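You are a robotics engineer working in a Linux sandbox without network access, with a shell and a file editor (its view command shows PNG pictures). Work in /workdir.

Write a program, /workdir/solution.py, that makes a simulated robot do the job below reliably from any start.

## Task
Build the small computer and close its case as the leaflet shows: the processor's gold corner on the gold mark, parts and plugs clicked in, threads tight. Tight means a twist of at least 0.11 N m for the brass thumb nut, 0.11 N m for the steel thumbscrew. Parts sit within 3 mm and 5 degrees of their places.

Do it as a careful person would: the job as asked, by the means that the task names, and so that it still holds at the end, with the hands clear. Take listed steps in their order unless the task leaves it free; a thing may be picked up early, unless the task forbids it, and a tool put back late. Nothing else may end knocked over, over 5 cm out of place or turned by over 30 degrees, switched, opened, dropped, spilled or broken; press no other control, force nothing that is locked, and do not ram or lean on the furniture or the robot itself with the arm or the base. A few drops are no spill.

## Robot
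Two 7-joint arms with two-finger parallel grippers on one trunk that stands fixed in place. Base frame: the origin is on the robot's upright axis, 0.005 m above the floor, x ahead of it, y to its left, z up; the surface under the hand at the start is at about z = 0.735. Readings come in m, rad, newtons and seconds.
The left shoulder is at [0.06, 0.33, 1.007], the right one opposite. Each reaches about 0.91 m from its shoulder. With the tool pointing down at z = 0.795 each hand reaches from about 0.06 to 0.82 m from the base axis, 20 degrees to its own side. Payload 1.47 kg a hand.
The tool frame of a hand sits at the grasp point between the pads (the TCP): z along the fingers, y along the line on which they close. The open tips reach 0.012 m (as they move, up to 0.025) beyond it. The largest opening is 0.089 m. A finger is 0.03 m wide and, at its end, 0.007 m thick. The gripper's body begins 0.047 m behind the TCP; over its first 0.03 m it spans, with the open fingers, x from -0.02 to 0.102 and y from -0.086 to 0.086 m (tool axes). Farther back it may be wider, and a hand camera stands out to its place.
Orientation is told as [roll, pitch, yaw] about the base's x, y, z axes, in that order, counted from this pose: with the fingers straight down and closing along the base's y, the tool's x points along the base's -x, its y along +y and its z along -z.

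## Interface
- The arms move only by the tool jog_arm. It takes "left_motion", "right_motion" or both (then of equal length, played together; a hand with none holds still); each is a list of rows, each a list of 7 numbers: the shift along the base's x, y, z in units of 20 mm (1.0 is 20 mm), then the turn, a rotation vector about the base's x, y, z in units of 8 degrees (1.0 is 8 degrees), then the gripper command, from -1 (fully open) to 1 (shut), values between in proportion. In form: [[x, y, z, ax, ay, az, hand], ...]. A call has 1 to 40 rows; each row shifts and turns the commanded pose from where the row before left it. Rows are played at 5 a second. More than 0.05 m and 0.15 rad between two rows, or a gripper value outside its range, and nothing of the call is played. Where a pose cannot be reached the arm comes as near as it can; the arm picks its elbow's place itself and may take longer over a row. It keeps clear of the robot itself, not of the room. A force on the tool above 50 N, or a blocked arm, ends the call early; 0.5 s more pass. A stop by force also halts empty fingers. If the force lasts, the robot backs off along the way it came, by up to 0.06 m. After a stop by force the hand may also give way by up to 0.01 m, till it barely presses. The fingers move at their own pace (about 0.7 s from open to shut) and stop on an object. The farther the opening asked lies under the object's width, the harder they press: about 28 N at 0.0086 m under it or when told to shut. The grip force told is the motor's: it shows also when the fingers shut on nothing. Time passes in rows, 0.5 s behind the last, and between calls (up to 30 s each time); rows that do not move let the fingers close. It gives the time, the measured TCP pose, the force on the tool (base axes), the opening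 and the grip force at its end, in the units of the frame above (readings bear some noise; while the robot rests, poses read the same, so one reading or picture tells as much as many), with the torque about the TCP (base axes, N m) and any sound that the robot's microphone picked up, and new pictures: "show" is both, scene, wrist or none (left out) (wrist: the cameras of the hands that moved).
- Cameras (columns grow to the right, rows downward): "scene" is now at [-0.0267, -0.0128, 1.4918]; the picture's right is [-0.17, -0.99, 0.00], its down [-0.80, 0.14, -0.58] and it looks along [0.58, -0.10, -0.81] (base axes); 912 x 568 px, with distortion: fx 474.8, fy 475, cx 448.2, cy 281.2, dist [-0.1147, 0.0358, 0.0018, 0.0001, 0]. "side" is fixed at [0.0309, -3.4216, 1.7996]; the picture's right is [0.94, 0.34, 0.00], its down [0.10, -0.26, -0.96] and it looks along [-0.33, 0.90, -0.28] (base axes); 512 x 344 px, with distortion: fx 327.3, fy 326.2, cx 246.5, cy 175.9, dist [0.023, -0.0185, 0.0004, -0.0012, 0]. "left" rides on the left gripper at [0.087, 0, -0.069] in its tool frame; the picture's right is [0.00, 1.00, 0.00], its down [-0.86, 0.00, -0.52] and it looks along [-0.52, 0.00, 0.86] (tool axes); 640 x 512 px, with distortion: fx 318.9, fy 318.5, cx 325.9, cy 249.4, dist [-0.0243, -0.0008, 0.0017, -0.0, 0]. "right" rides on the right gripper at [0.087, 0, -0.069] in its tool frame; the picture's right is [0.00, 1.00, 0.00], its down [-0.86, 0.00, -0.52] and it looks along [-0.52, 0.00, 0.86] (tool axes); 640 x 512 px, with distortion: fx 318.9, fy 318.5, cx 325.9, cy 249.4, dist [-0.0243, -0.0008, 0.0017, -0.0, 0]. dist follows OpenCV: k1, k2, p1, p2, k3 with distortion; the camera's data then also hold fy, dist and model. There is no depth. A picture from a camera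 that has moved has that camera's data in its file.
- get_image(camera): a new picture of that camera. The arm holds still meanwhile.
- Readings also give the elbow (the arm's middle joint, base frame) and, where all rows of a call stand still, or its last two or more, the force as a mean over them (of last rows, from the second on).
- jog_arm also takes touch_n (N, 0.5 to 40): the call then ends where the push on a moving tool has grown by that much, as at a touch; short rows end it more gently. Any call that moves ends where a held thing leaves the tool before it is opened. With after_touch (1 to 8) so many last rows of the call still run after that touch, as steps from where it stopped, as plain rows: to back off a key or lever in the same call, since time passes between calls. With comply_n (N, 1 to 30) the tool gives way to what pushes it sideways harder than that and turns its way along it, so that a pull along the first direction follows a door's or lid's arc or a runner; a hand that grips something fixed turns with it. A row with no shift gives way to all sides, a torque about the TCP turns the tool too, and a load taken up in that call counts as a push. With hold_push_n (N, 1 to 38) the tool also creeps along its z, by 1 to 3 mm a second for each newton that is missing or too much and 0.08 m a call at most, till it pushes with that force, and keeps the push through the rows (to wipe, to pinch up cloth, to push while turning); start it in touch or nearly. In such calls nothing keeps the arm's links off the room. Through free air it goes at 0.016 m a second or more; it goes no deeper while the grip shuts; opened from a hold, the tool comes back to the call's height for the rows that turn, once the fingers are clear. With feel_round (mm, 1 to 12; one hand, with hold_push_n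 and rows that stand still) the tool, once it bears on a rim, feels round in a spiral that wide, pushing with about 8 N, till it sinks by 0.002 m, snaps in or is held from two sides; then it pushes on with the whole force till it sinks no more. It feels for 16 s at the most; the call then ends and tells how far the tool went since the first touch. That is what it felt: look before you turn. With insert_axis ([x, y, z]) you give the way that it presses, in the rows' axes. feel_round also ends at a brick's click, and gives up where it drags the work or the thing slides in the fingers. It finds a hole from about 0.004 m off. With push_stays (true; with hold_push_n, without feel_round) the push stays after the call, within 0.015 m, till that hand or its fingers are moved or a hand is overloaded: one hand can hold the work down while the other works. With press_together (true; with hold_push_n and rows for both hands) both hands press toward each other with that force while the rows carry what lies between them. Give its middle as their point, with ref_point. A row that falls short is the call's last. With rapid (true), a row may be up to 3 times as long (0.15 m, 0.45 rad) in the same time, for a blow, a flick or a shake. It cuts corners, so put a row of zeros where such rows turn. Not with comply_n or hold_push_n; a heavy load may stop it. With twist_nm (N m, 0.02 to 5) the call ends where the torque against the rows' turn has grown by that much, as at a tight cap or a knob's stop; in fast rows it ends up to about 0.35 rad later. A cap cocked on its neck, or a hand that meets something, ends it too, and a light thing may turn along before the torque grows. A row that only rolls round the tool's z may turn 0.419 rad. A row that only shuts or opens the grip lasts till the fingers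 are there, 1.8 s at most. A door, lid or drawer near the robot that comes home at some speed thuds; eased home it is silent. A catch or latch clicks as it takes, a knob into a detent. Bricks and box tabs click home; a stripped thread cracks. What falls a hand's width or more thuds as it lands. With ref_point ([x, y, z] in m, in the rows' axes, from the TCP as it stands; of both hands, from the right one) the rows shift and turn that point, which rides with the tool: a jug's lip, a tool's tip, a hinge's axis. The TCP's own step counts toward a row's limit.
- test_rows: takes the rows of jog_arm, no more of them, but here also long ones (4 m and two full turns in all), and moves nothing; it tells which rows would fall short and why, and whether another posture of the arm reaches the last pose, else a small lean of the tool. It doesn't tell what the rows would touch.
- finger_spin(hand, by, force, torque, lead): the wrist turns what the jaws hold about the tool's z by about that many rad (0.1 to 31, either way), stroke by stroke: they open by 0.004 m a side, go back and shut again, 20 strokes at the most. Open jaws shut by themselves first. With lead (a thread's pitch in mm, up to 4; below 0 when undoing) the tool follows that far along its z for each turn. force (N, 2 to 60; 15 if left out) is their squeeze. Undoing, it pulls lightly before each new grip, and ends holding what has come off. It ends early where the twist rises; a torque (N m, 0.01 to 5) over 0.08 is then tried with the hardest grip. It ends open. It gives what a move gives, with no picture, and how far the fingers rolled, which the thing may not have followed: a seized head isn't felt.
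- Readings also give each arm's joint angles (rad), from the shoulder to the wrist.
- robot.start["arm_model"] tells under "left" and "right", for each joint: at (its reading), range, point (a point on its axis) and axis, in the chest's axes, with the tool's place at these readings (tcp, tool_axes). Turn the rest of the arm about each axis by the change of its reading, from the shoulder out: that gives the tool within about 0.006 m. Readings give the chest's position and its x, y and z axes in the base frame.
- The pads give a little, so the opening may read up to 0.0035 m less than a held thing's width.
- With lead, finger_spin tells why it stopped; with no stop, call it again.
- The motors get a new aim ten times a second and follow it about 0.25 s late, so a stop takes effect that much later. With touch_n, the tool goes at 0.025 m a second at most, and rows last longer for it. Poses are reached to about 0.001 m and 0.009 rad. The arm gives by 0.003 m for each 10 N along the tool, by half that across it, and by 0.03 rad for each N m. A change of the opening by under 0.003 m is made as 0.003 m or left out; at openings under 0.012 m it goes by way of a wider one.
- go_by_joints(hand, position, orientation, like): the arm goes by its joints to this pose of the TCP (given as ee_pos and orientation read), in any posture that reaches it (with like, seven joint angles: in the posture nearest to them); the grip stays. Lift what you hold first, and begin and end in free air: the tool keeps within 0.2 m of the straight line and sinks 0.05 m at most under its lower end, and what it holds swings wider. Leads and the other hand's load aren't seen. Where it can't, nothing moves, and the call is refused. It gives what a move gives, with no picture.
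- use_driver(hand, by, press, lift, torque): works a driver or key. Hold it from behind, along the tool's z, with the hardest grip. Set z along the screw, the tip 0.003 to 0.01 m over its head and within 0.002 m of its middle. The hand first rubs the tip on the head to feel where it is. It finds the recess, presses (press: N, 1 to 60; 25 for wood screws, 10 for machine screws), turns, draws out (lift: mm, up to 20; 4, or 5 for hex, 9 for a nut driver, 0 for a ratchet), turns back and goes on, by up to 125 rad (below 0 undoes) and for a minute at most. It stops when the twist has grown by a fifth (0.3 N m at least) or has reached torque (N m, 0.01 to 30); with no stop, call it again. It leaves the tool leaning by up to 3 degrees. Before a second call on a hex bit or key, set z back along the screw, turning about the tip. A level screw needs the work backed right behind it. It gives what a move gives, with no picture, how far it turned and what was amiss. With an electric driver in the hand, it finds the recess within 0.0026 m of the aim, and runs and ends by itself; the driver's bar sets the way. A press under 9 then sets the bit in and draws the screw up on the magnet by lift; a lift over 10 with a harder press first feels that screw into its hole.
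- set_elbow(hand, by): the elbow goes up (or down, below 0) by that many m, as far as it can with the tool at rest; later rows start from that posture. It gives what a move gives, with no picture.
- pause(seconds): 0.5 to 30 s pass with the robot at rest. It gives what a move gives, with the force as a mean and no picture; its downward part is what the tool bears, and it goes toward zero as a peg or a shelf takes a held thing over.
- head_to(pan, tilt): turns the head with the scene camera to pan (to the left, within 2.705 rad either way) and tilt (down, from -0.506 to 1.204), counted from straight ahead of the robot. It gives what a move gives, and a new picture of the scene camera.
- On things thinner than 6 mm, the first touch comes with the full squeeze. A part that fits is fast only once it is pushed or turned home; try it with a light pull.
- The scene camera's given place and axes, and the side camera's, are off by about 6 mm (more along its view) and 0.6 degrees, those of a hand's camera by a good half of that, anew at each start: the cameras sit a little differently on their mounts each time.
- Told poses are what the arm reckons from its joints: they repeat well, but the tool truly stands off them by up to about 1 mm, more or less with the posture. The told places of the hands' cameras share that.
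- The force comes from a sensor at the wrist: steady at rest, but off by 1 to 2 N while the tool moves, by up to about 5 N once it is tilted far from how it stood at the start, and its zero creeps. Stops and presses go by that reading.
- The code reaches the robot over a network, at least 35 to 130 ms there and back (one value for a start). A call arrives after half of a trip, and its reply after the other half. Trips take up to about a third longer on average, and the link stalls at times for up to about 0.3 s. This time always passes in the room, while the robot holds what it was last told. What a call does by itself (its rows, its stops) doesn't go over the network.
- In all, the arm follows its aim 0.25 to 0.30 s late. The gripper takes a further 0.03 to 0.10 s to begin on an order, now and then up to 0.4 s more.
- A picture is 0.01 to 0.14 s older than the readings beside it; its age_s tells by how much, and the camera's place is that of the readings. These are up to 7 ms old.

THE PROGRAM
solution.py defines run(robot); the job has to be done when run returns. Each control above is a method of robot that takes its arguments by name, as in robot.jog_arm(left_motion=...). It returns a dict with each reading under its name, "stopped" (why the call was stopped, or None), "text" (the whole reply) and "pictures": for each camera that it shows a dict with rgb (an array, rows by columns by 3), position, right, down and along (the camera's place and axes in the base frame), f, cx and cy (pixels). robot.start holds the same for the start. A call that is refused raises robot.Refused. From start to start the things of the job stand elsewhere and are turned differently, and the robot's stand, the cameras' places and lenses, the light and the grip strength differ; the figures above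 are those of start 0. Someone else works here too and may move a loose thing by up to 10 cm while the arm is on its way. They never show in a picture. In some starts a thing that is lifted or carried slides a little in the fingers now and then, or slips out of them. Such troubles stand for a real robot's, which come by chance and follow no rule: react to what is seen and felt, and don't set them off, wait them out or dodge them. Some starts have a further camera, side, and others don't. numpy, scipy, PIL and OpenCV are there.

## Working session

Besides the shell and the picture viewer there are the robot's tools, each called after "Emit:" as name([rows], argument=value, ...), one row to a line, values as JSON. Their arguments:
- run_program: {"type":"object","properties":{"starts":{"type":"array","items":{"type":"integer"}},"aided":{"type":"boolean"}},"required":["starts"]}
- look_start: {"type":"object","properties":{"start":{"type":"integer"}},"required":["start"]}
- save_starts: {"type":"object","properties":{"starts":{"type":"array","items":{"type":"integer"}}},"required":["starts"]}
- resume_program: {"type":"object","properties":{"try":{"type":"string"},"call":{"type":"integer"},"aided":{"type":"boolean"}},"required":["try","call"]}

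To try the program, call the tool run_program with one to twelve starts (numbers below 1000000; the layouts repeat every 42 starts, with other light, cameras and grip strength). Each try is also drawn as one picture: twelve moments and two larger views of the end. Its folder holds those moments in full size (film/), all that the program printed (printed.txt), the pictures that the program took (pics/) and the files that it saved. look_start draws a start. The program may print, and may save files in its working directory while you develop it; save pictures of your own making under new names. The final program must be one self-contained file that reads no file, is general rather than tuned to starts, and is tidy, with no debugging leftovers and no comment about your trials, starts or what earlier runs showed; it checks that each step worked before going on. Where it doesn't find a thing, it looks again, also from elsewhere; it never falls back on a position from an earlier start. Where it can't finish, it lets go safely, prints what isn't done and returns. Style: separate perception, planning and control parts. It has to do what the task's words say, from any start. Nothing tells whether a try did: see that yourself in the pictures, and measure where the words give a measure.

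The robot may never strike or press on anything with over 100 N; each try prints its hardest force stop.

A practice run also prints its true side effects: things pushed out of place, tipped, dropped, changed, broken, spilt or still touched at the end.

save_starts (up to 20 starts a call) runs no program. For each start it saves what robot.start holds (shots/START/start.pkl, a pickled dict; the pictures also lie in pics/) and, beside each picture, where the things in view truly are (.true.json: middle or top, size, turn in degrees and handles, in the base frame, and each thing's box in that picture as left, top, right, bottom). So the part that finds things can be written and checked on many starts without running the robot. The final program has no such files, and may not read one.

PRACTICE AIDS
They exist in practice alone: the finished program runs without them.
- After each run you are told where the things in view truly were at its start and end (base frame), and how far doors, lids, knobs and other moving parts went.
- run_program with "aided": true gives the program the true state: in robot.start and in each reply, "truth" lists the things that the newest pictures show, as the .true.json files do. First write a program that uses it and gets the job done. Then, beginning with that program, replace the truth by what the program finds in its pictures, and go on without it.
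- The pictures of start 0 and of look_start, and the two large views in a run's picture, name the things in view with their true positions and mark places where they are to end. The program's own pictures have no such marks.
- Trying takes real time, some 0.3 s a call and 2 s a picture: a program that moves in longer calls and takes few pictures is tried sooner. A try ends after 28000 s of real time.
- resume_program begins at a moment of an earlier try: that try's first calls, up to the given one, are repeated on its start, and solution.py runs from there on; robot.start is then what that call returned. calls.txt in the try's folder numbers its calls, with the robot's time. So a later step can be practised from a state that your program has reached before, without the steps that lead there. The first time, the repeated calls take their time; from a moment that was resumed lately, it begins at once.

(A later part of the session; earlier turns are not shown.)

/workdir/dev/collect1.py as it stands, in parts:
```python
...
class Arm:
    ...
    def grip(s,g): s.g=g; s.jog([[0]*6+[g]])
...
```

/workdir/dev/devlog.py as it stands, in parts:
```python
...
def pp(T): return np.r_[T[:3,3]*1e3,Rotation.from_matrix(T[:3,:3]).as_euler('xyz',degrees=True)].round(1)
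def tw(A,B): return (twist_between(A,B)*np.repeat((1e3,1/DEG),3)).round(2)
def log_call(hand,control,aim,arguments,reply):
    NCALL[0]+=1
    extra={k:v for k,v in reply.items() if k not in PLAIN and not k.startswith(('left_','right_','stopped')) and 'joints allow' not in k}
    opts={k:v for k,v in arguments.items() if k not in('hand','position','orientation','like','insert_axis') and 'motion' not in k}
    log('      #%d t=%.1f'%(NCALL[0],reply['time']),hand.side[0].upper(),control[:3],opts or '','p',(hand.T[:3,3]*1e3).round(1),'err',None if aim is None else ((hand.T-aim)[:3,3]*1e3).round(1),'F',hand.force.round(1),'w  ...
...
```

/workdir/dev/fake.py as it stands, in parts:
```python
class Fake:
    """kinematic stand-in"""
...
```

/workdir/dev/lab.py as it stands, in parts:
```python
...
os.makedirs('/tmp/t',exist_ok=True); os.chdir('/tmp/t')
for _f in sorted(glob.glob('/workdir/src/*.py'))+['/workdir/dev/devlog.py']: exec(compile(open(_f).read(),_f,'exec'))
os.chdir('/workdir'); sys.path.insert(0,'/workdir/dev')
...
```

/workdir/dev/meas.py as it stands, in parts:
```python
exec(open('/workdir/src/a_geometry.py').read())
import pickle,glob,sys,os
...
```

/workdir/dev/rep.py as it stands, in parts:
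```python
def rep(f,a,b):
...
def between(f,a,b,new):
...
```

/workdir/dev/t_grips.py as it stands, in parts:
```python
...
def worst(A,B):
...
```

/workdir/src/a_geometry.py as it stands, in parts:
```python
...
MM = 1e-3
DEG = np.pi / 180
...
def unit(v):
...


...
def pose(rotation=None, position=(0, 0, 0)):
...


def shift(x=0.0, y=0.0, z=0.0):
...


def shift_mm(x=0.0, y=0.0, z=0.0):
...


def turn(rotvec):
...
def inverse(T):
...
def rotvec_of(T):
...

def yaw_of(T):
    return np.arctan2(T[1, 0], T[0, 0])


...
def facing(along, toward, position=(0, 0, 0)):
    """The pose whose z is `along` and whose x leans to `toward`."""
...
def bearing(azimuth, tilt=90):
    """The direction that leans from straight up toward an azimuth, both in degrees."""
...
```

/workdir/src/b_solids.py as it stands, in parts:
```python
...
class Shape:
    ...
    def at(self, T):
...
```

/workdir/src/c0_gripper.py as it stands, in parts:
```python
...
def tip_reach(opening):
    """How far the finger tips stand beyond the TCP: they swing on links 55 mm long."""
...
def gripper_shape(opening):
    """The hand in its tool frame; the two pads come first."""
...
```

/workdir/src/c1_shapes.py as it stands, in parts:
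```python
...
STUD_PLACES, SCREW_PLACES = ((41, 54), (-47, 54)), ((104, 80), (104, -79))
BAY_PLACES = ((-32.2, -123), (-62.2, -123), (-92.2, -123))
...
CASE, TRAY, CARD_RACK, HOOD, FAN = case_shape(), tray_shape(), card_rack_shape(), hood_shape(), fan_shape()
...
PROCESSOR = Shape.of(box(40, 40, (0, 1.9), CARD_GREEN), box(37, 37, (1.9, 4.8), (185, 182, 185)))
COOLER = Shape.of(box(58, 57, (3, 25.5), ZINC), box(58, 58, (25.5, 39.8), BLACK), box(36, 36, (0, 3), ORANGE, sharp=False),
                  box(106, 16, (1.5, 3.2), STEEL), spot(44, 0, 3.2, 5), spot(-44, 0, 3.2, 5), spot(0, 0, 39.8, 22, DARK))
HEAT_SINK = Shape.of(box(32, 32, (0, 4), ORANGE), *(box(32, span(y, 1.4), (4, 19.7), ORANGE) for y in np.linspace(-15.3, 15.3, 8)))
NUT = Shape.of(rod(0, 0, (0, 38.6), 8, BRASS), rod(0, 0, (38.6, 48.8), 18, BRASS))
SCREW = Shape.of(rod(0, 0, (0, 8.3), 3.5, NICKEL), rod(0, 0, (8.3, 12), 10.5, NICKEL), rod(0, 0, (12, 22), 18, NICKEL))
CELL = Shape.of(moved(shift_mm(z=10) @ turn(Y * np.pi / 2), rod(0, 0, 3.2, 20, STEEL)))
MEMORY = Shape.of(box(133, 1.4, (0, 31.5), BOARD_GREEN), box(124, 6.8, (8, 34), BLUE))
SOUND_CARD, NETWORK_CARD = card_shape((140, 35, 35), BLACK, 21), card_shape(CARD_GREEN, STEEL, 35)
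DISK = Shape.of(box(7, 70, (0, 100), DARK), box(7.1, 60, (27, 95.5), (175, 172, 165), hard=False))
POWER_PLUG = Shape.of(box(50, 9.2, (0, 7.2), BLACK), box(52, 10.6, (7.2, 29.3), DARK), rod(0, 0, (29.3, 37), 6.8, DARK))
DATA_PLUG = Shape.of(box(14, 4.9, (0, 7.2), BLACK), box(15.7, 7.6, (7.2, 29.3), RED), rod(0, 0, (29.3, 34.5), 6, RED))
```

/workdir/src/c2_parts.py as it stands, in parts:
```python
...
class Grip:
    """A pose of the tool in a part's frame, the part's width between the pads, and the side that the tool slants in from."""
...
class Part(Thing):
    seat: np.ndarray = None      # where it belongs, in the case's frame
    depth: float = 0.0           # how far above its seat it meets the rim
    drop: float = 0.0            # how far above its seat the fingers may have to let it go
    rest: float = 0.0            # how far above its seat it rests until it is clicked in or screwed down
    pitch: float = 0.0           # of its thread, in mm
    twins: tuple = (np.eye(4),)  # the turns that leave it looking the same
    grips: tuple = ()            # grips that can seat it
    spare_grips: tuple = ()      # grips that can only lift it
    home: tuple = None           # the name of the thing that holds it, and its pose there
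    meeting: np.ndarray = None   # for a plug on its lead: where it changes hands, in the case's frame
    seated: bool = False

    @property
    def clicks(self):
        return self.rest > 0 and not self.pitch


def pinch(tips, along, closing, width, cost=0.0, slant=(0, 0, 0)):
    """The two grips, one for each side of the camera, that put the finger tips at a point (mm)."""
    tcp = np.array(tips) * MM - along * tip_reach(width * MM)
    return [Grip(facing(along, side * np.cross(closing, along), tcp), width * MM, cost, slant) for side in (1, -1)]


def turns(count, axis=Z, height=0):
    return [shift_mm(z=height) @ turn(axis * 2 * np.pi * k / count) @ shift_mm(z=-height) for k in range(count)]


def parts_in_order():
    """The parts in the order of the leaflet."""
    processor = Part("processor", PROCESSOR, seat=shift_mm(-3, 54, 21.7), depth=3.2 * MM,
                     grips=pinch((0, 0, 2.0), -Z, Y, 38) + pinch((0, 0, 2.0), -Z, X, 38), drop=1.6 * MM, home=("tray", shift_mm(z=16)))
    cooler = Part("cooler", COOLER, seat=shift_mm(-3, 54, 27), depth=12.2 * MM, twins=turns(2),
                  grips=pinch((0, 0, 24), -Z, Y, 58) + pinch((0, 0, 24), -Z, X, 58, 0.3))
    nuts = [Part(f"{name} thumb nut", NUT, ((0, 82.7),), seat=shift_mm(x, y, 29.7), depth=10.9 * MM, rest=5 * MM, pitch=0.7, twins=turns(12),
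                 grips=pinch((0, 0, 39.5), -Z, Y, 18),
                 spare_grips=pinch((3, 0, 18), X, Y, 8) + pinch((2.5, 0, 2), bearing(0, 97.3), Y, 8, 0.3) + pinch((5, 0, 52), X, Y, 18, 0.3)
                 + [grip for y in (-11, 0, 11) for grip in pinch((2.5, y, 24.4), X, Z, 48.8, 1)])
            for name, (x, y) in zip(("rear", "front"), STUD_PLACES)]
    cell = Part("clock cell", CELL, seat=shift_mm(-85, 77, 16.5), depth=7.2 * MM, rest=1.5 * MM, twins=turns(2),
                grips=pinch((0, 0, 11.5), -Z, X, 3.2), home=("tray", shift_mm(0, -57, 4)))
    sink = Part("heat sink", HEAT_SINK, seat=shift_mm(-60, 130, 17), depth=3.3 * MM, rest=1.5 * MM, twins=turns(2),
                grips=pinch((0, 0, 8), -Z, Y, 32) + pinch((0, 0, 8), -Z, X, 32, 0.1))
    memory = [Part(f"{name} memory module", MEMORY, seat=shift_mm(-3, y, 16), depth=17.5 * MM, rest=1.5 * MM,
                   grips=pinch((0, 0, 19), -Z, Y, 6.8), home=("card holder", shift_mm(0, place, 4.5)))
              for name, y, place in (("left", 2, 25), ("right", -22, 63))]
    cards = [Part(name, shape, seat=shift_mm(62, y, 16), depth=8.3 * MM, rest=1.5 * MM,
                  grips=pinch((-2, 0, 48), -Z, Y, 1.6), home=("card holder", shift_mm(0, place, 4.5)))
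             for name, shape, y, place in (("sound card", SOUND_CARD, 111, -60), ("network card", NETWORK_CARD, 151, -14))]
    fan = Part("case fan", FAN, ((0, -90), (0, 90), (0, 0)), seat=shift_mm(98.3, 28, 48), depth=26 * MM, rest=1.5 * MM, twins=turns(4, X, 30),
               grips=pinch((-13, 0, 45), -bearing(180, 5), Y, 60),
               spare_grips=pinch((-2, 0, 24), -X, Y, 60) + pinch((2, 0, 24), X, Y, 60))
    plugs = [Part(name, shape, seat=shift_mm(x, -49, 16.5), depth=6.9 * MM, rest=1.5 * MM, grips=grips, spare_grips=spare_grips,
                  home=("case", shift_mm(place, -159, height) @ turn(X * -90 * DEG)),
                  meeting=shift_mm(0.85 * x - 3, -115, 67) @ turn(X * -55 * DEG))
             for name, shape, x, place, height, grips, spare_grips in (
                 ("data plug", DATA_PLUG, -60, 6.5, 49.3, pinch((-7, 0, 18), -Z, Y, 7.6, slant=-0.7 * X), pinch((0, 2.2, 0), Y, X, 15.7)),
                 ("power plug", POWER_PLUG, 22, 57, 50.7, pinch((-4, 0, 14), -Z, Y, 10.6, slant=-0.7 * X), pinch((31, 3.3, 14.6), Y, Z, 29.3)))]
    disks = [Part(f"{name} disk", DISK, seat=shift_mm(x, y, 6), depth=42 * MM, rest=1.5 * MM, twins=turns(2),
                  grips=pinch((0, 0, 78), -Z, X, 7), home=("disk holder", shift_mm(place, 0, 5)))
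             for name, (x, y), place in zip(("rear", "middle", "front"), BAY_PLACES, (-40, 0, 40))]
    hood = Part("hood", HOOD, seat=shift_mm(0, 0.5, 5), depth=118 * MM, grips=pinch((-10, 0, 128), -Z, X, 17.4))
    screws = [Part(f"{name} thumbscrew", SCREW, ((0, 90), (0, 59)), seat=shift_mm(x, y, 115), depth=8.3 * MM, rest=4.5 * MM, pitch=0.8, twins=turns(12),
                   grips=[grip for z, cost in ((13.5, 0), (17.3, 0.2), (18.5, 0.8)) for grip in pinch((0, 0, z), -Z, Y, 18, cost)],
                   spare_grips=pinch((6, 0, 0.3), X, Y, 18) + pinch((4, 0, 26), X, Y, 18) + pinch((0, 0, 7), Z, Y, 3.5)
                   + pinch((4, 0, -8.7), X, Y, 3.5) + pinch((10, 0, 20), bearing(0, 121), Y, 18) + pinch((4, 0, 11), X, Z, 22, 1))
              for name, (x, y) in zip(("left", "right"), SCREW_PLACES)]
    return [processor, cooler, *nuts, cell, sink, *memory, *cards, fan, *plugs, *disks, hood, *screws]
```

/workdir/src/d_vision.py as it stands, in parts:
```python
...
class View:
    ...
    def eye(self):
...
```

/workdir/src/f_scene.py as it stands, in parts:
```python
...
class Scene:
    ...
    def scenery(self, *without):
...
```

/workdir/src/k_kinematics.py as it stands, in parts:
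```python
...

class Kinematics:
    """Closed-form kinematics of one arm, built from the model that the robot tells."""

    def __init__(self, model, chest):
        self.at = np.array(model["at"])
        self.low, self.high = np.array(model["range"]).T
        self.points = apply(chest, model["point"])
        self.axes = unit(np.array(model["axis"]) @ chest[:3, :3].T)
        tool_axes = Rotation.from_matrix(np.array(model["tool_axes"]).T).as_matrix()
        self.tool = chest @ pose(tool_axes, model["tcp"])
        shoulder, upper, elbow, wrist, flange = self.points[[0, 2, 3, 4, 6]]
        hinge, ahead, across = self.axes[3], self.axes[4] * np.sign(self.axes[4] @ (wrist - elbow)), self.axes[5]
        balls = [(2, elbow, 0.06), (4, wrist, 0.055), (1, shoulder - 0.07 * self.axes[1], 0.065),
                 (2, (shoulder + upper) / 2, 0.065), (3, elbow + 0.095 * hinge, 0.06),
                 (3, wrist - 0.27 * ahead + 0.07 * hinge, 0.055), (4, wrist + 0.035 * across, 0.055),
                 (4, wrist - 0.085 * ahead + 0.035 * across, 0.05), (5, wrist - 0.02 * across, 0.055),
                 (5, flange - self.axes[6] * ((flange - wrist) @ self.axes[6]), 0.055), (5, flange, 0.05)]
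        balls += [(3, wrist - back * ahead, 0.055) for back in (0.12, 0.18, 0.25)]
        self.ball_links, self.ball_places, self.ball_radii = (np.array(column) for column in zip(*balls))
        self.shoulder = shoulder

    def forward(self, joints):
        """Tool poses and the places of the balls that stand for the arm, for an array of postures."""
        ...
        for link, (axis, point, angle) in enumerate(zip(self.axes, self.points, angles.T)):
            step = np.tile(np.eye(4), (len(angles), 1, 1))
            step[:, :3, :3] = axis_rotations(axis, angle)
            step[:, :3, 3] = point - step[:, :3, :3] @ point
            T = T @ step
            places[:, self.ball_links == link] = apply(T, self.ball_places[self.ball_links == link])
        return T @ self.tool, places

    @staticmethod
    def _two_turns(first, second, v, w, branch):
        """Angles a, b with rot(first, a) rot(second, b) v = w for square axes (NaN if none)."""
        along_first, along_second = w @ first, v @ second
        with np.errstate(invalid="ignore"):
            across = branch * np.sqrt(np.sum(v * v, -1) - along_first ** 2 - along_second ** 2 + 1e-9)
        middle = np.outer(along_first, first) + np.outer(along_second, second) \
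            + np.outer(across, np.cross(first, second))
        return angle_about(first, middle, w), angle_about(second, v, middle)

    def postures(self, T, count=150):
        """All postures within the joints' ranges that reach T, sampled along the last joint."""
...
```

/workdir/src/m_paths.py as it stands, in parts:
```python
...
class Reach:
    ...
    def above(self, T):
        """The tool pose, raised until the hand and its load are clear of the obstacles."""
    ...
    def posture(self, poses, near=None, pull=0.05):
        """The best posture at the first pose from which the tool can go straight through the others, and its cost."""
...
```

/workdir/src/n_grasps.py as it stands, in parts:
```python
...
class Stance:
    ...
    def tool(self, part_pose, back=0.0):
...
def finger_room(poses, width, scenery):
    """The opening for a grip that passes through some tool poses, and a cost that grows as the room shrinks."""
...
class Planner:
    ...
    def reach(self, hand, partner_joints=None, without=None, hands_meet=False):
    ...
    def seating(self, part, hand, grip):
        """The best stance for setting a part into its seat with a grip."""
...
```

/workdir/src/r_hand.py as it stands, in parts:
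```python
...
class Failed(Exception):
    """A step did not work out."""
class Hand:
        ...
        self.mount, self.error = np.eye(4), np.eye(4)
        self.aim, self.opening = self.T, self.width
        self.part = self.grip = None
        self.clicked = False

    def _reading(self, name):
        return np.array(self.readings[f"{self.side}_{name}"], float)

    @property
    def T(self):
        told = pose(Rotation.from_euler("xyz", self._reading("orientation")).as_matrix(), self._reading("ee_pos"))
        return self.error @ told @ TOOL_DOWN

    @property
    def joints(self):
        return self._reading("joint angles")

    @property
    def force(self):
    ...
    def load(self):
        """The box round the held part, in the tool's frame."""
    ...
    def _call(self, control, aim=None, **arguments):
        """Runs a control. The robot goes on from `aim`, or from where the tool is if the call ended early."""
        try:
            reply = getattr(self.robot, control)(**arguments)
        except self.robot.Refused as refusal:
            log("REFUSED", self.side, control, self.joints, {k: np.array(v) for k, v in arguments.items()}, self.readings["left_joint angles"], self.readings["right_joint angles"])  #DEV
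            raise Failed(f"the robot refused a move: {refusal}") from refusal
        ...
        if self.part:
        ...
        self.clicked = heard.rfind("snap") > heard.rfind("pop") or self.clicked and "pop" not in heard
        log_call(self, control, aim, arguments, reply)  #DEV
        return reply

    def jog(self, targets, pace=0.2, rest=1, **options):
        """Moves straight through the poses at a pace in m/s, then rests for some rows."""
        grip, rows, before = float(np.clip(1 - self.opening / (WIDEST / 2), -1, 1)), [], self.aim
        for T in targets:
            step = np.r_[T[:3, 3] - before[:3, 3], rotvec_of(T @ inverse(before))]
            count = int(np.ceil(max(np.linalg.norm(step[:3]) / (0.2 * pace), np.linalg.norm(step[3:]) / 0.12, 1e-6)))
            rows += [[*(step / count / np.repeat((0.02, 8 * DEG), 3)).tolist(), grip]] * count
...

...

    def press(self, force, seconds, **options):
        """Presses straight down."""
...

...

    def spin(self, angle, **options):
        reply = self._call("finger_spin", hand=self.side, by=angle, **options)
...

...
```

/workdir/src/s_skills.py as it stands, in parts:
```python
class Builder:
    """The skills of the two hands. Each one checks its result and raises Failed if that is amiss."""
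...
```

```bash
cd /workdir && cat dev/fake.py dev/t_grips.py; sed -n 1,146p src/b_solids.py; cat > /tmp/q.py <<'E'
exec(open('/workdir/dev/t_grips.py').read()); exec(open('/workdir/dev/fake.py').read())
B=Builder(Fake(2)); S=B.scene; d=pickle.load(open(sorted(glob.glob('/workdir/runs/012_start2/f_*left-mem*'))[-1],'rb'))
for t,T in zip(S.things,d['things']): t.T=T
p=S.parts[6]; names=['floor']+[t.name for t in S.things if t is not p and t.T is not None for _ in range(len(t.shape))]; sc=S.scenery(p)
for g in p.grips:
    for dz in (0,-1):
        w=worst(gripper_shape(g.width+.005).at(shift_mm(z=dz)@S.case.T@p.seat@g.T),sc); print([(c,i,names[j],j) for c,i,j in w[:3]])
E
python3 /tmp/q.py
```

```text
class Fake:
    """kinematic stand-in"""
    class Refused(Exception): pass
    def __init__(s,i):
        s.start=pickle.load(open(f'/workdir/shots/{i}/start.pkl','rb')); s.d=dict(s.start,stopped=None); s.d.pop('arm_model'); s.H={k:Hand(s,k,s.d) for k in('left','right')}
    def go_by_joints(s,hand,position,orientation,like): s.d.update({hand+'_ee_pos':position,hand+'_orientation':orientation,hand+'_joint angles':like}); s.d['time']+=2.5; s.d['stopped']=None; return dict(s.d)
    def jog_arm(s,**k):
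        for side,h in s.H.items():
            T=h.T
            for r in k.get(side+'_motion',[]):
                T=pose((turn(np.array(r[3:6])*8*DEG)@T)[:3,:3],T[:3,3]+np.array(r[:3])*.02); s.d[side+'_width']=max((1-r[6])*WIDEST/2,s.w if 'touch' in s.last else 0); s.d['time']+=.2
            if side+'_motion' in k:
                Q=h.kinematics.postures(T); q=Q[np.abs(Q-h.joints).max(1).argmin()]
                s.go_by_joints(side,T[:3,3],Rotation.from_matrix((T@TOOL_DOWN)[:3,:3]).as_euler('xyz'),q); s.d['time']-=2
        s.last=str(k.keys()); return dict(s.d)
    last=''; w=0
    def finger_spin(s,**k): return dict(s.d,stopped='torque asked')
    def get_image(s,camera): return s.d
def dry(i,run,only=()):
    global save_view
    save_view=lambda *a:None
    R=Fake(i); B=Builder(R); S=B.scene; F=pickle.load(open(f'/workdir/runs/{run}/found.pkl','rb'))
    def fc(v): S.case.T=F[0]; S.bench.T=F[1]; S.leaflet.T=F[0]@shift(.18,.33); return True
    def ff(v):
        log('views',len(v))
        for t,T in zip(S.things,F): t.T=T
        return True
    S.find_case=fc; S.calibrate=lambda v:True; S.find_fixtures=ff; S.find_loose=lambda *a:None; S.follow=lambda *a,**k:True; S.anchor=lambda v:[np.eye(4)]*len(v)
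    g=B.grasp
    def grasp(st,p,*a): R.w=st.grip.width; return g(st,p,*a)
    B.grasp=grasp
    B.survey()
    for p in S.parts:
        t=time.time(); log('PART',p.name)
        try:
            if not only or any(o in p.name for o in only): B.install(p)
        except Exception as e: log('FAILED',p.name,e if isinstance(e,Failed) else traceback.format_exc())
        for h in B.hands: h.part=None
        p.T=S.case.T@p.seat; p.seated=True; p.home=('case',p.seat); log('  cpu %.1f'%(time.time()-t))
    log('calls',NCALL[0],'time',R.d['time']); return B
exec(open('/workdir/dev/lab.py').read())
def worst(A,B):
    r=sorted((A[[i]].clearance(B[[j]]),i,j) for i in range(len(A)) for j in range(len(B)) if A.hard[i] and B.hard[j] and np.linalg.norm(A.centre[i]-B.centre[j])<A.radius[i]+B.radius[j]+.01)
    return [(round(c*1e3,1),i,j) for c,i,j in r[:3]]
if sys.argv[0].endswith('t_grips.py'):
  for p in parts_in_order():
    if any(a in p.name for a in sys.argv[1:]):
        G=[*p.grips,*p.spare_grips]
        for i,g in enumerate(G):
            d={}
            for new,twin,o,room in second_grips(p,g): d.setdefault(G.index(new),[]).append(round(room*1e3))
            print(p.name,i,{k:(len(v),max(v)) for k,v in d.items()})
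@dataclass
class Solid:
    """A box, or a cylinder along its own z. Only sharp ones are fitted; only hard ones collide."""
    T: np.ndarray
    half: np.ndarray
    colour: tuple
    round: bool = False
    sharp: bool = True
    hard: bool = True


def span(middle, size):
    return middle - size / 2, middle + size / 2


def box(x, y, z, colour, **flags):
    """A box from its extents in mm; a single number is a size about zero."""
    low, high = np.array([span(0, e) if np.isscalar(e) else sorted(e) for e in (x, y, z)]).T * MM
    return [Solid(shift(*(low + high) / 2), (high - low) / 2, colour, **flags)]


def rod(x, y, z, diameter, colour, **flags):
    return box(span(x, diameter), span(y, diameter), z, colour, round=True, **flags)


def well(x, y, z, wall, colour, **flags):
    """Four walls round an opening."""
    wide = (y[0] - wall, y[1] + wall)
    return (box((x[0] - wall, x[0]), wide, z, colour, **flags) + box((x[1], x[1] + wall), wide, z, colour, **flags)
            + box(x, (wide[0], y[0]), z, colour, **flags) + box(x, (y[1], wide[1]), z, colour, **flags))


def moved(T, solids):
    return [Solid(T @ s.T, s.half, s.colour, s.round, s.sharp, s.hard) for s in solids]


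class Shape:
    """A set of solids, held as arrays for casting rays and measuring clearances."""
    FIELDS = ("T", "half", "colour", "round", "sharp", "hard")
    CORNERS = np.array(list(itertools.product((-1, 1), repeat=3)))

    def __init__(self, T, half, colour, is_round, sharp, hard):
        self.T, self.half, self.colour, self.round, self.sharp, self.hard = T, half, colour, is_round, sharp, hard
        self.R, self.centre, self.radius = T[:, :3, :3], T[:, :3, 3], np.linalg.norm(half, axis=1)

    @classmethod
    def of(cls, *groups):
        return cls(*(np.array([getattr(s, name) for group in groups for s in group]) for name in cls.FIELDS))

    @classmethod
    def join(cls, shapes):
        return cls(*(np.concatenate([getattr(s, name) for s in shapes]) for name in cls.FIELDS))

    def __len__(self):
        return len(self.T)

    def __getitem__(self, which):
        return Shape(*(getattr(self, name)[which] for name in self.FIELDS))

    def at(self, T):
        return Shape(T @ self.T, self.half, self.colour, self.round, self.sharp, self.hard)

    def corners(self):
        return (np.einsum("nij,nkj->nki", self.R, self.half[:, None] * self.CORNERS) + self.centre[:, None]).reshape(-1, 3)

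    def bounds(self):
        """The one box, along the frame's axes, that holds all the solids."""
        corners = self.corners() / MM
        return Shape.of(box(*zip(corners.min(0), corners.max(0)), self.colour[0], sharp=False))

    def distance(self, points):
        """How far each point is from the nearest solid, taken as a box."""
        beyond = np.array([np.abs(points @ axis - np.sum(self.centre.T * axis, 0)) - half for axis, half in zip(self.R.T, self.half.T)])
        return (np.sqrt(np.sum(np.maximum(beyond, 0) ** 2, 0)) + np.minimum(beyond.max(0), 0)).min(-1)

    def cast(self, origin, rays):
        """For each unit ray: the distance to the first solid, its index (-1: none) and the normal there."""
        toward = self.centre - origin
        beyond = np.sum(toward ** 2, 1) - self.radius ** 2
        ray, solid = np.nonzero(rays @ toward.T >= np.where(beyond > 0, np.sqrt(np.abs(beyond)), -np.inf))
        start, half, is_round = -np.einsum("nji,nj->ni", self.R, toward)[solid], self.half[solid], self.round[solid]
        way = np.einsum("nji,nj->ni", self.R[solid], rays[ray]) + 1e-12
        middle, extent = -start / way, half / np.abs(way)
        o, d = start[is_round, :2], way[is_round, :2]
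        speed = np.sum(d * d, 1)
        nearest = -np.sum(o * d, 1) / speed
        chord = nearest ** 2 - (np.sum(o * o, 1) - half[is_round, 0] ** 2) / speed
        middle[is_round, :2] = nearest[:, None]
        extent[is_round, :2] = (np.sign(chord) * np.sqrt(np.abs(chord)))[:, None]
        enter = middle - extent
        near = enter.max(1)
        hits = np.flatnonzero((near < (middle + extent).min(1)) & (near > 0))
        hits = hits[np.argsort(-near[hits])]
        first = np.full(len(rays), -1)
        first[ray[hits]] = hits
        found = first >= 0
        first = first[found]
        face = enter[first].argmax(1)
        local = -np.sign(way[first]) * np.eye(3)[face]
        curved = is_round[first] & (face < 2)
        local[curved] = unit((start[first] + way[first] * near[first, None]) * (1, 1, 0))[curved]
        distance, index, normal = np.full(len(rays), np.inf), np.full(len(rays), -1), np.zeros((len(rays), 3))
        distance[found], index[found] = near[first], solid[first]
        normal[found] = np.einsum("nij,nj->ni", self.R[solid[first]], local)
        return distance, index, normal

    def outline(self, eye, spacing):
        """Points on the edges of the sharp solids, spaced by an angle from the eye: place, tangent, solid."""
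        points, tangents, owners = [], [], []
        for i in np.flatnonzero(self.sharp):
            half, seen_from = self.half[i], self.R[i].T @ (eye - self.centre[i])
            step = spacing * max(np.linalg.norm(seen_from), 0.08)
            along = [(np.arange(n) + 0.5) / n * 2 - 1 if n else np.zeros(0) for n in (2 * half / step + 0.3).astype(int)]
            if self.round[i]:
                angles = np.linspace(0, 2 * np.pi, max(8, int(2 * np.pi * half[0] / step)), endpoint=False)
                grazing = np.arctan2(seen_from[1], seen_from[0]) \
                    + np.array([-1, 1]) * np.arccos(min(1, half[0] / (np.hypot(*seen_from[:2]) + 1e-9)))
                a = np.r_[angles, angles, np.repeat(grazing, len(along[2]))]
                p = np.c_[np.cos(a), np.sin(a), np.r_[np.repeat((-1, 1), len(angles)), along[2], along[2]]]
                t = np.where((np.abs(p[:, 2:]) == 1), p[:, [1, 0, 2]] * (-1, 1, 0), Z)
            else:
                axis = np.repeat(np.arange(3), [4 * len(a) for a in along])
                p = np.c_[np.repeat(np.concatenate(along), 4), np.tile(self.CORNERS[:4, 1:], (len(axis) // 4, 1))]
                p, t = np.take_along_axis(p, (np.arange(3) - axis[:, None]) % 3, 1), np.eye(3)[axis]
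            points.append((p * half) @ self.R[i].T + self.centre[i])
            tangents.append(t @ self.R[i].T)
            owners.append(np.full(len(p), i))
        return np.concatenate(points), np.concatenate(tangents), np.concatenate(owners)

    def clearance(self, other, enough=0.03):
        """A lower bound of the distance to another shape (below 0: they overlap), by separating axes."""
        offset = np.einsum("bji,abj->abi", other.R, self.centre[:, None] - other.centre)
        rough = np.linalg.norm(np.maximum(np.abs(offset) - other.half, 0), axis=2) - self.radius[:, None]
        a, b = np.nonzero((rough < enough) & self.hard[:, None] & other.hard)
        if not len(a):
            return enough
        A, B = self.R[a].transpose(0, 2, 1), other.R[b].transpose(0, 2, 1)
        axes = np.concatenate([A, B, unit(np.cross(A[:, :, None], B[:, None]).reshape(-1, 9, 3) + 1e-7)], 1)

        def extent(R, half, is_round):
            parts = np.abs(axes @ R) * half[:, None]
            return np.where(is_round[:, None], np.hypot(parts[..., 0], parts[..., 1]), parts[..., :2].sum(2)) + parts[..., 2]

        apart = np.abs(np.einsum("nki,ni->nk", axes, self.centre[a] - other.centre[b])) \
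            - extent(self.R[a], self.half[a], self.round[a]) - extent(other.R[b], other.half[b], other.round[b])
        return min(enough, apart.max(1).min())
[(4.2, 2, 'cooler', 123), (4.9, 2, 'cooler', 122), (7.8, 8, 'cooler', 123)]
[(4.2, 2, 'cooler', 123), (4.9, 2, 'cooler', 122), (6.8, 8, 'cooler', 123)]
[(4.2, 3, 'cooler', 123), (4.9, 3, 'cooler', 122), (7.8, 9, 'cooler', 123)]
[(4.2, 3, 'cooler', 123), (4.9, 3, 'cooler', 122), (6.8, 9, 'cooler', 123)]
```

```bash
cd /workdir && cat >> /tmp/q.py <<'E'
v=pickle.load(open(glob.glob('/workdir/runs/012_start2/v_219*')[0],'rb')); h=B.hands[0]; h.part=p; h.grip=Grip(inverse(d['guess'])@v['tool'],p.grips[0].width)
print(tw(p.grips[1].T,h.grip.T), B.planner.seating(p,h,h.grip), B.planner.seating(p,h,p.grips[1]) is None)
for T in (h.grip.T,S.case.T,S.parts[1].T,S.parts[2].T,S.parts[5].T): print(np.abs(T[:3,:3]@T[:3,:3].T-np.eye(3)).max())
T=S.case.T@p.seat@h.grip.T; print(finger_room([T],h.grip.width,sc), [(c,i,names[j],j) for c,i,j in worst(gripper_shape(g.width+.005).at(T),sc)])
E
python3 /tmp/q.py | tail -8 | cut -c1-300
```

```text
[(4.2, 3, 'cooler', 123), (4.9, 3, 'cooler', 122), (6.8, 9, 'cooler', 123)]
[-0.35 -0.    0.3  -0.   -0.05  0.  ] None True
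8.794221018071369e-09
5.551115123125783e-16
1.1102230246251565e-15
1.2212453270876722e-15
4.440892098500626e-16
(0.015199999999999998, 0.6) [(4.2, 3, 'cooler', 123), (4.9, 3, 'cooler', 122), (7.6, 9, 'cooler', 123)]
```

```bash
cd /workdir && cat >> /tmp/q.py <<'E'
R=B.planner.reach(h,B.planner.parked[B.hands[1]],p); A=R.above(shift(z=.07)@T); print(pp(T),pp(A),[len(h.kinematics.postures(shift(z=z)@T)) for z in np.arange(0,.25,.02)],R.posture([A])[1],R.posture([T])[1]); print(R.posture([A])[0],R.posture([T])[0])
E
python3 /tmp/q.py | tail -2 | cut -c1-300
```

```text
[ 630.2  -83.9  801.6 -180.     0.1    6.1] [ 630.2  -83.9  931.6 -180.     0.1    6.1] [66, 66, 62, 58, 50, 43, 0, 0, 0, 0, 0, 0, 0] inf 0.0009970997131095456
None [ 0.65  1.07 -0.05  0.88  0.04  1.19  0.72]
```

```bash
cd /workdir && python3 - <<'E'
exec(open('dev/rep.py').read())
# --- kinematics: give
rep('src/k_kinematics.py','''class Kinematics:
''','''JOINT_STIFFNESS = np.array((1200, 1200, 800, 800, 800, 640, 640))
TOOL_GIVE = np.diag((0.17 * MM, 0.17 * MM, 0.3 * MM, 0.028, 0.028, 0.028))


class Kinematics:
''')
rep('src/k_kinematics.py','''    @staticmethod
    def _two_turns''','''    def give(self, joints):
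        """How far the tool is shifted and turned by each newton that pushes on it."""
        T, *nudged = self.forward(joints + 1e-4 * np.eye(8, 7, -1))[0]
        J = np.array([step_between(T, other) for other in nudged]).T / 1e-4
        return (J / JOINT_STIFFNESS @ J.T + TOOL_GIVE)[:, :3]

    @staticmethod
    def _two_turns''')
rep('src/a_geometry.py','''def yaw_of(T):''','''def step_between(A, B):
    """The shift and the turn, in the base's axes, that lead from one pose to another."""
    return np.r_[B[:3, 3] - A[:3, 3], rotvec_of(B @ inverse(A))]


def stepped(T, step):
    return pose((turn(step[3:]) @ T)[:3, :3], T[:3, 3] + step[:3])


def yaw_of(T):''')
rep('src/k_kinematics.py','''        self.low, self.high = np.array(model["range"]).T
''','''        self.low, self.high = np.array(model["range"]).T
        self.high[3] = TIGHTEST_FOLD
''')
rep('src/k_kinematics.py','''JOINT_STIFFNESS = np''','''TIGHTEST_FOLD = 2.85  # of the elbow: beyond it the wrist meets the arm's own foot
JOINT_STIFFNESS = np''')

# --- hand
f='src/r_hand.py'
between(f,'    def press(self, force','    def spin(self','''    def loaded(self, T, force):
        """The aim at which the springy arm stands at a pose with that much more force on the tool."""
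        return stepped(T, -self.kinematics.give(self.joints) @ force)

    def wiggle(self, T, radius):
        """Circles round a pose, out to a radius and back, while pressing down lightly."""
        ways = [min(1, 3 * share, 3 - 3 * share) * bearing(1080 * share) for share in np.linspace(0, 1, 25)]
        self.jog([self.loaded(shift(*radius * way) @ T, 3.5 * Z - 1.5 * way) for way in ways], rest=2)

    def bear_down(self, force, zero):
        """Presses straight down with about that force; tells the force that it came to."""
        self.jog([self.loaded(self.aim, force * Z + zero - self.force)], pace=0.02, rest=2)
        return self.force[2] - zero[2]

    def ease(self):
        """Takes all force off without moving."""
        self.jog([self.T], pace=0.04, rest=2)

''')
rep(f,'''            step = np.r_[T[:3, 3] - before[:3, 3], rotvec_of(T @ inverse(before))]
''','''            step = step_between(before, T)
''')
rep(f,'''        log_call(self, control, aim, arguments, reply)  #DEV
''','''        log_call(self, control, aim, arguments, reply)  #DEV
        if self.part and self.width < max(0.5 * MM, self.grip.width - 6 * MM):
            self.part.astray, self.part = True, None
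            raise Failed("it slipped out of the fingers")
''')
rep('dev/devlog.py',"'stopped')) and","'stopped','stops so')) and")

# --- parts
f='src/c2_parts.py'
between(f,'    grips: tuple = ()            # grips','    @property\n    def clicks','''    grips: tuple = ()            # grips that can seat it
    spare_grips: tuple = ()      # grips that can only lift it
    presses: tuple = ()          # ways of setting the finger tips on its top
    home: tuple = None           # the name of the thing that holds it, and its pose there
    meeting: np.ndarray = None   # for a plug on its lead: where it changes hands, in the case's frame
    astray: bool = False         # whether it has left the place where it was last seen
    seated: bool = False

''')
between(f,'def pinch(','def turns(','''def pinch(tips, along, closing, width, cost=0.0, slant=(0, 0, 0)):
    """The two grips, one for each side of the camera, that put the finger tips at a point (mm)."""
    tcp = np.array(tips) * MM - along * tip_reach(width * MM)
    return [Grip(facing(along, side * np.cross(closing, along), tcp), width * MM, cost, slant) for side in (1, -1)]


def top_pinch(height, closing, width, cost=0.0):
    """Grips from straight above, and leaning ones that let the arm reach further."""
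    ways = [(-Z, 0)] + [(unit(side * np.cross(closing, Z) - Z), 0.4) for side in (-0.4, 0.4)]
    return [grip for along, more in ways for grip in pinch((height + 8 + 3 * more) * Z + 8 * along, along, closing, width, cost + more)]


''')
s=open(f).read(); s=s[:s.index('def parts_in_order')]+'''def parts_in_order():
    """The parts in the order of the leaflet."""
    upright, overturned, on_sides = (0, 0), (180, 0), ((90, 0), (-90, 0))
    processor = Part("processor", PROCESSOR, (upright, overturned), seat=shift_mm(-2.8, 54, 21.7), depth=3.2 * MM, drop=1.6 * MM,
                     grips=pinch((0, 0, 2.0), -Z, Y, 38) + pinch((0, 0, 2.0), -Z, X, 38), home=("tray", shift_mm(z=16)))
    cooler = Part("cooler", COOLER, (upright, overturned, (90, 0)), seat=shift_mm(-3, 53.8, 27), depth=12.2 * MM, twins=turns(2),
                  grips=top_pinch(24, Y, 58) + pinch((0, 0, 24), -Z, X, 58, 0.3))
    nuts = [Part(f"{name} thumb nut", NUT, ((0, 82.7), overturned), seat=shift_mm(x, y, 29.7), depth=10.9 * MM, rest=5 * MM, pitch=0.7,
                 twins=turns(12), grips=pinch((0, 0, 39.5), -Z, Y, 18),
                 spare_grips=pinch((3, 0, 18), X, Y, 8) + pinch((2.5, 0, 2), bearing(0, 97.3), Y, 8, 0.3) + pinch((5, 0, 52), X, Y, 18, 0.3))
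            for name, (x, y) in zip(("rear", "front"), STUD_PLACES)]
    cell = Part("clock cell", CELL, ((0, 90),), seat=shift_mm(-84.3, 77, 16.5), depth=7.2 * MM, rest=1.5 * MM, twins=turns(2),
                grips=pinch((0, 0, 11.5), -Z, X, 3.2), presses=pinch((0, 0, 20), -Z, Y, 0), home=("tray", shift_mm(0, -57, 4)))
    sink = Part("heat sink", HEAT_SINK, (upright, overturned, (90, 0), (0, 90)), seat=shift_mm(-60, 130, 17), depth=3.3 * MM, rest=1.5 * MM,
                twins=turns(2), grips=pinch((0, 0, 8), -Z, Y, 32) + pinch((0, 0, 8), -Z, X, 32, 0.1), presses=pinch((0, 0, 19.7), -Z, X, 0))
    memory = [Part(f"{name} memory module", MEMORY, on_sides, seat=shift_mm(-3, y, 16), depth=17.5 * MM, rest=1.5 * MM,
                   grips=top_pinch(19, Y, 6.8), presses=pinch((0, 0, 34), -Z, X, 0) + pinch((0, 0, 34), -Z, Y, 0),
                   home=("card holder", shift_mm(0, place, 4.5)))
              for name, y, place in (("left", 2, 25), ("right", -22, 63))]
    cards = [Part(name, shape, on_sides, seat=shift_mm(62, y, 16), depth=8.3 * MM, rest=1.5 * MM, grips=pinch((-2, 0, 48), -Z, Y, 1.6),
                  presses=pinch((-2, 0, 64.3), -Z, X, 0), home=("card holder", shift_mm(0, place, 4.5)))
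             for name, shape, y, place in (("sound card", SOUND_CARD, 111, -60), ("network card", NETWORK_CARD, 151, -14))]
    fan = Part("case fan", FAN, ((0, -90), (0, 90), upright), seat=shift_mm(99, 28, 48), depth=26 * MM, rest=1.5 * MM, twins=turns(4, X, 30),
               grips=pinch((-13, 0, 45), -bearing(180, 5), Y, 60), spare_grips=pinch((-2, 0, 24), -X, Y, 60) + pinch((2, 0, 24), X, Y, 60),
               presses=pinch((-4, 0, 60), -Z, Y, 0) + pinch((-3, 0, 61), -bearing(180, 10), X, 0))
    plugs = [Part(name, shape, seat=shift_mm(x, -49, 16.5), depth=6.9 * MM, rest=1.5 * MM, grips=grips, spare_grips=spare_grips,
                  presses=pinch((0, 0, 29.3), -Z, X, 9), home=("case", shift_mm(place, -159, height) @ turn(X * -90 * DEG)),
                  meeting=shift_mm(0.85 * x - 3, -115, 67) @ turn(X * -55 * DEG))
             for name, shape, x, place, height, grips, spare_grips in (
                 ("data plug", DATA_PLUG, -60, 6.5, 49.3, pinch((-7, 0, 18), -Z, Y, 8, slant=-0.7 * X), pinch((0, 2.2, 0), Y, X, 15.7)),
                 ("power plug", POWER_PLUG, 22, 57, 50.7, pinch((-4, 0, 14), -Z, Y, 10.6, slant=-0.7 * X), pinch((31, 3.3, 14.6), Y, Z, 29.3)))]
    disks = [Part(f"{name} disk", DISK, ((0, 90),), seat=shift_mm(x, y, 6), depth=42 * MM, rest=1.5 * MM, twins=turns(2),
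                  grips=top_pinch(78, X, 7), presses=pinch((0, 0, 100), -Z, Y, 0), home=("disk holder", shift_mm(place, 0, 5)))
             for name, (x, y), place in zip(("rear", "middle", "front"), BAY_PLACES, (-40, 0, 40))]
    hood = Part("hood", HOOD, seat=shift_mm(0, 0.5, 5), depth=118 * MM, grips=pinch((-10, 0, 128), -Z, X, 17.4))
    screws = [Part(f"{name} thumbscrew", SCREW, ((0, 90), (0, 59), overturned), seat=shift_mm(x, y, 115), depth=8.3 * MM, rest=4.5 * MM,
                   pitch=0.8, twins=turns(12),
                   grips=[grip for z, cost in ((13.5, 0), (17.3, 0.2), (18.5, 0.8)) for grip in pinch((0, 0, z), -Z, Y, 18, cost)],
                   spare_grips=pinch((6, 0, 0.3), X, Y, 18) + pinch((4, 0, 26), X, Y, 18) + pinch((0, 0, 7), Z, Y, 3.5)
                   + pinch((4, 0, -8.7), X, Y, 3.5) + pinch((10, 0, 20), bearing(0, 121), Y, 18))
              for name, (x, y) in zip(("left", "right"), SCREW_PLACES)]
    return [processor, cooler, *nuts, cell, sink, *memory, *cards, fan, *plugs, *disks, hood, *screws]
'''
open(f,'w').write(s)
E
cat dev/rep.py; for r in 012_start0 012_start1 012_start2; do grep -E "^  seat|RESULT" runs/$r/log.txt | grep -B1 -E "RESULT (clock|cooler|heat|case)" | grep -v "^--" | tr -d '\n' | sed 's/  seat/\n/g; s/  */ /g' | cut -c20-150; done
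```

```text
def rep(f,a,b):
    f='/workdir/'+f; s=open(f).read(); assert s.count(a)==1,(f,a,s.count(a)); open(f,'w').write(s.replace(a,b))
def between(f,a,b,new):
    f='/workdir/'+f; s=open(f).read(); assert s.count(a)==1,(f,a,s.count(a)); i=s.index(a); j=s.index(b,i+1) if b else len(s); open(f,'w').write(s[:i]+new+s[j:])

2 [560.5 -7. 806.5 180. -0.1 -13.7] RESULT cooler [-0.12 -0.48 0.01 0.1 -0.41 -0.14] False
4 [ 486.1 34.8 786.6 180. 0.1 -103.7] RESULT clock cell [ 0.58 0.05 0.04 -0. 0.15 0.02] True
2 [522.9 80.1 783.5 180. -0. -13.7] RESULT heat sink [-0.95 0.34 2.5 0.46 0.57 -0.51] True
4 [ 638.5 -53.1 848.2 -180. 5. 166.3] RESULT case fan [ 1.16 -0.43 2.25 0.05 -0.08 -0.08] False

2 [523.3 -54. 814. 180. -0. 170.4] RESULT cooler [ 0.43 0.33 -0.04 0.13 0.09 0.26] False
8 [ 445.8 -17.1 793.5 -180. 0.1 80.4] RESULT clock cell [-0.9 0.07 -0.7 -0. 0.36 1.07] True
2 [479.5 30.2 790.3 180. -0.3 170.4] RESULT heat sink [-0.56 0.08 1.77 0.76 0.08 0.37] True
4 [604.7 -94.7 856. 180. 4.7 170.2] RESULT case fan [ 0.82 -0.09 1.74 -0.18 0.32 -0.14] False

2 [ 625.4 -33. 814. 180. -0. -173.9] RESULT cooler [ 0.15 -0.58 -0.18 -0.6 -0.04 0.22] False
4 [541.3 -18.2 794.5 180. 0.1 -83.9] RESULT clock cell [ 1.24 -0.27 -0.17 0. 0.03 -0.16] True
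2 [ 560.8 36.7 791.1 -180. -0. 6.1] RESULT heat sink [-1.11 -1.6 -1.12 -2.43 -0.34 -1.21] True
4 [ 713.9 -49.6 856.5 -180. -5. 6.1] RESULT case fan [ 1.01 0.1 2. -0.16 0.15 -0.51] False
```

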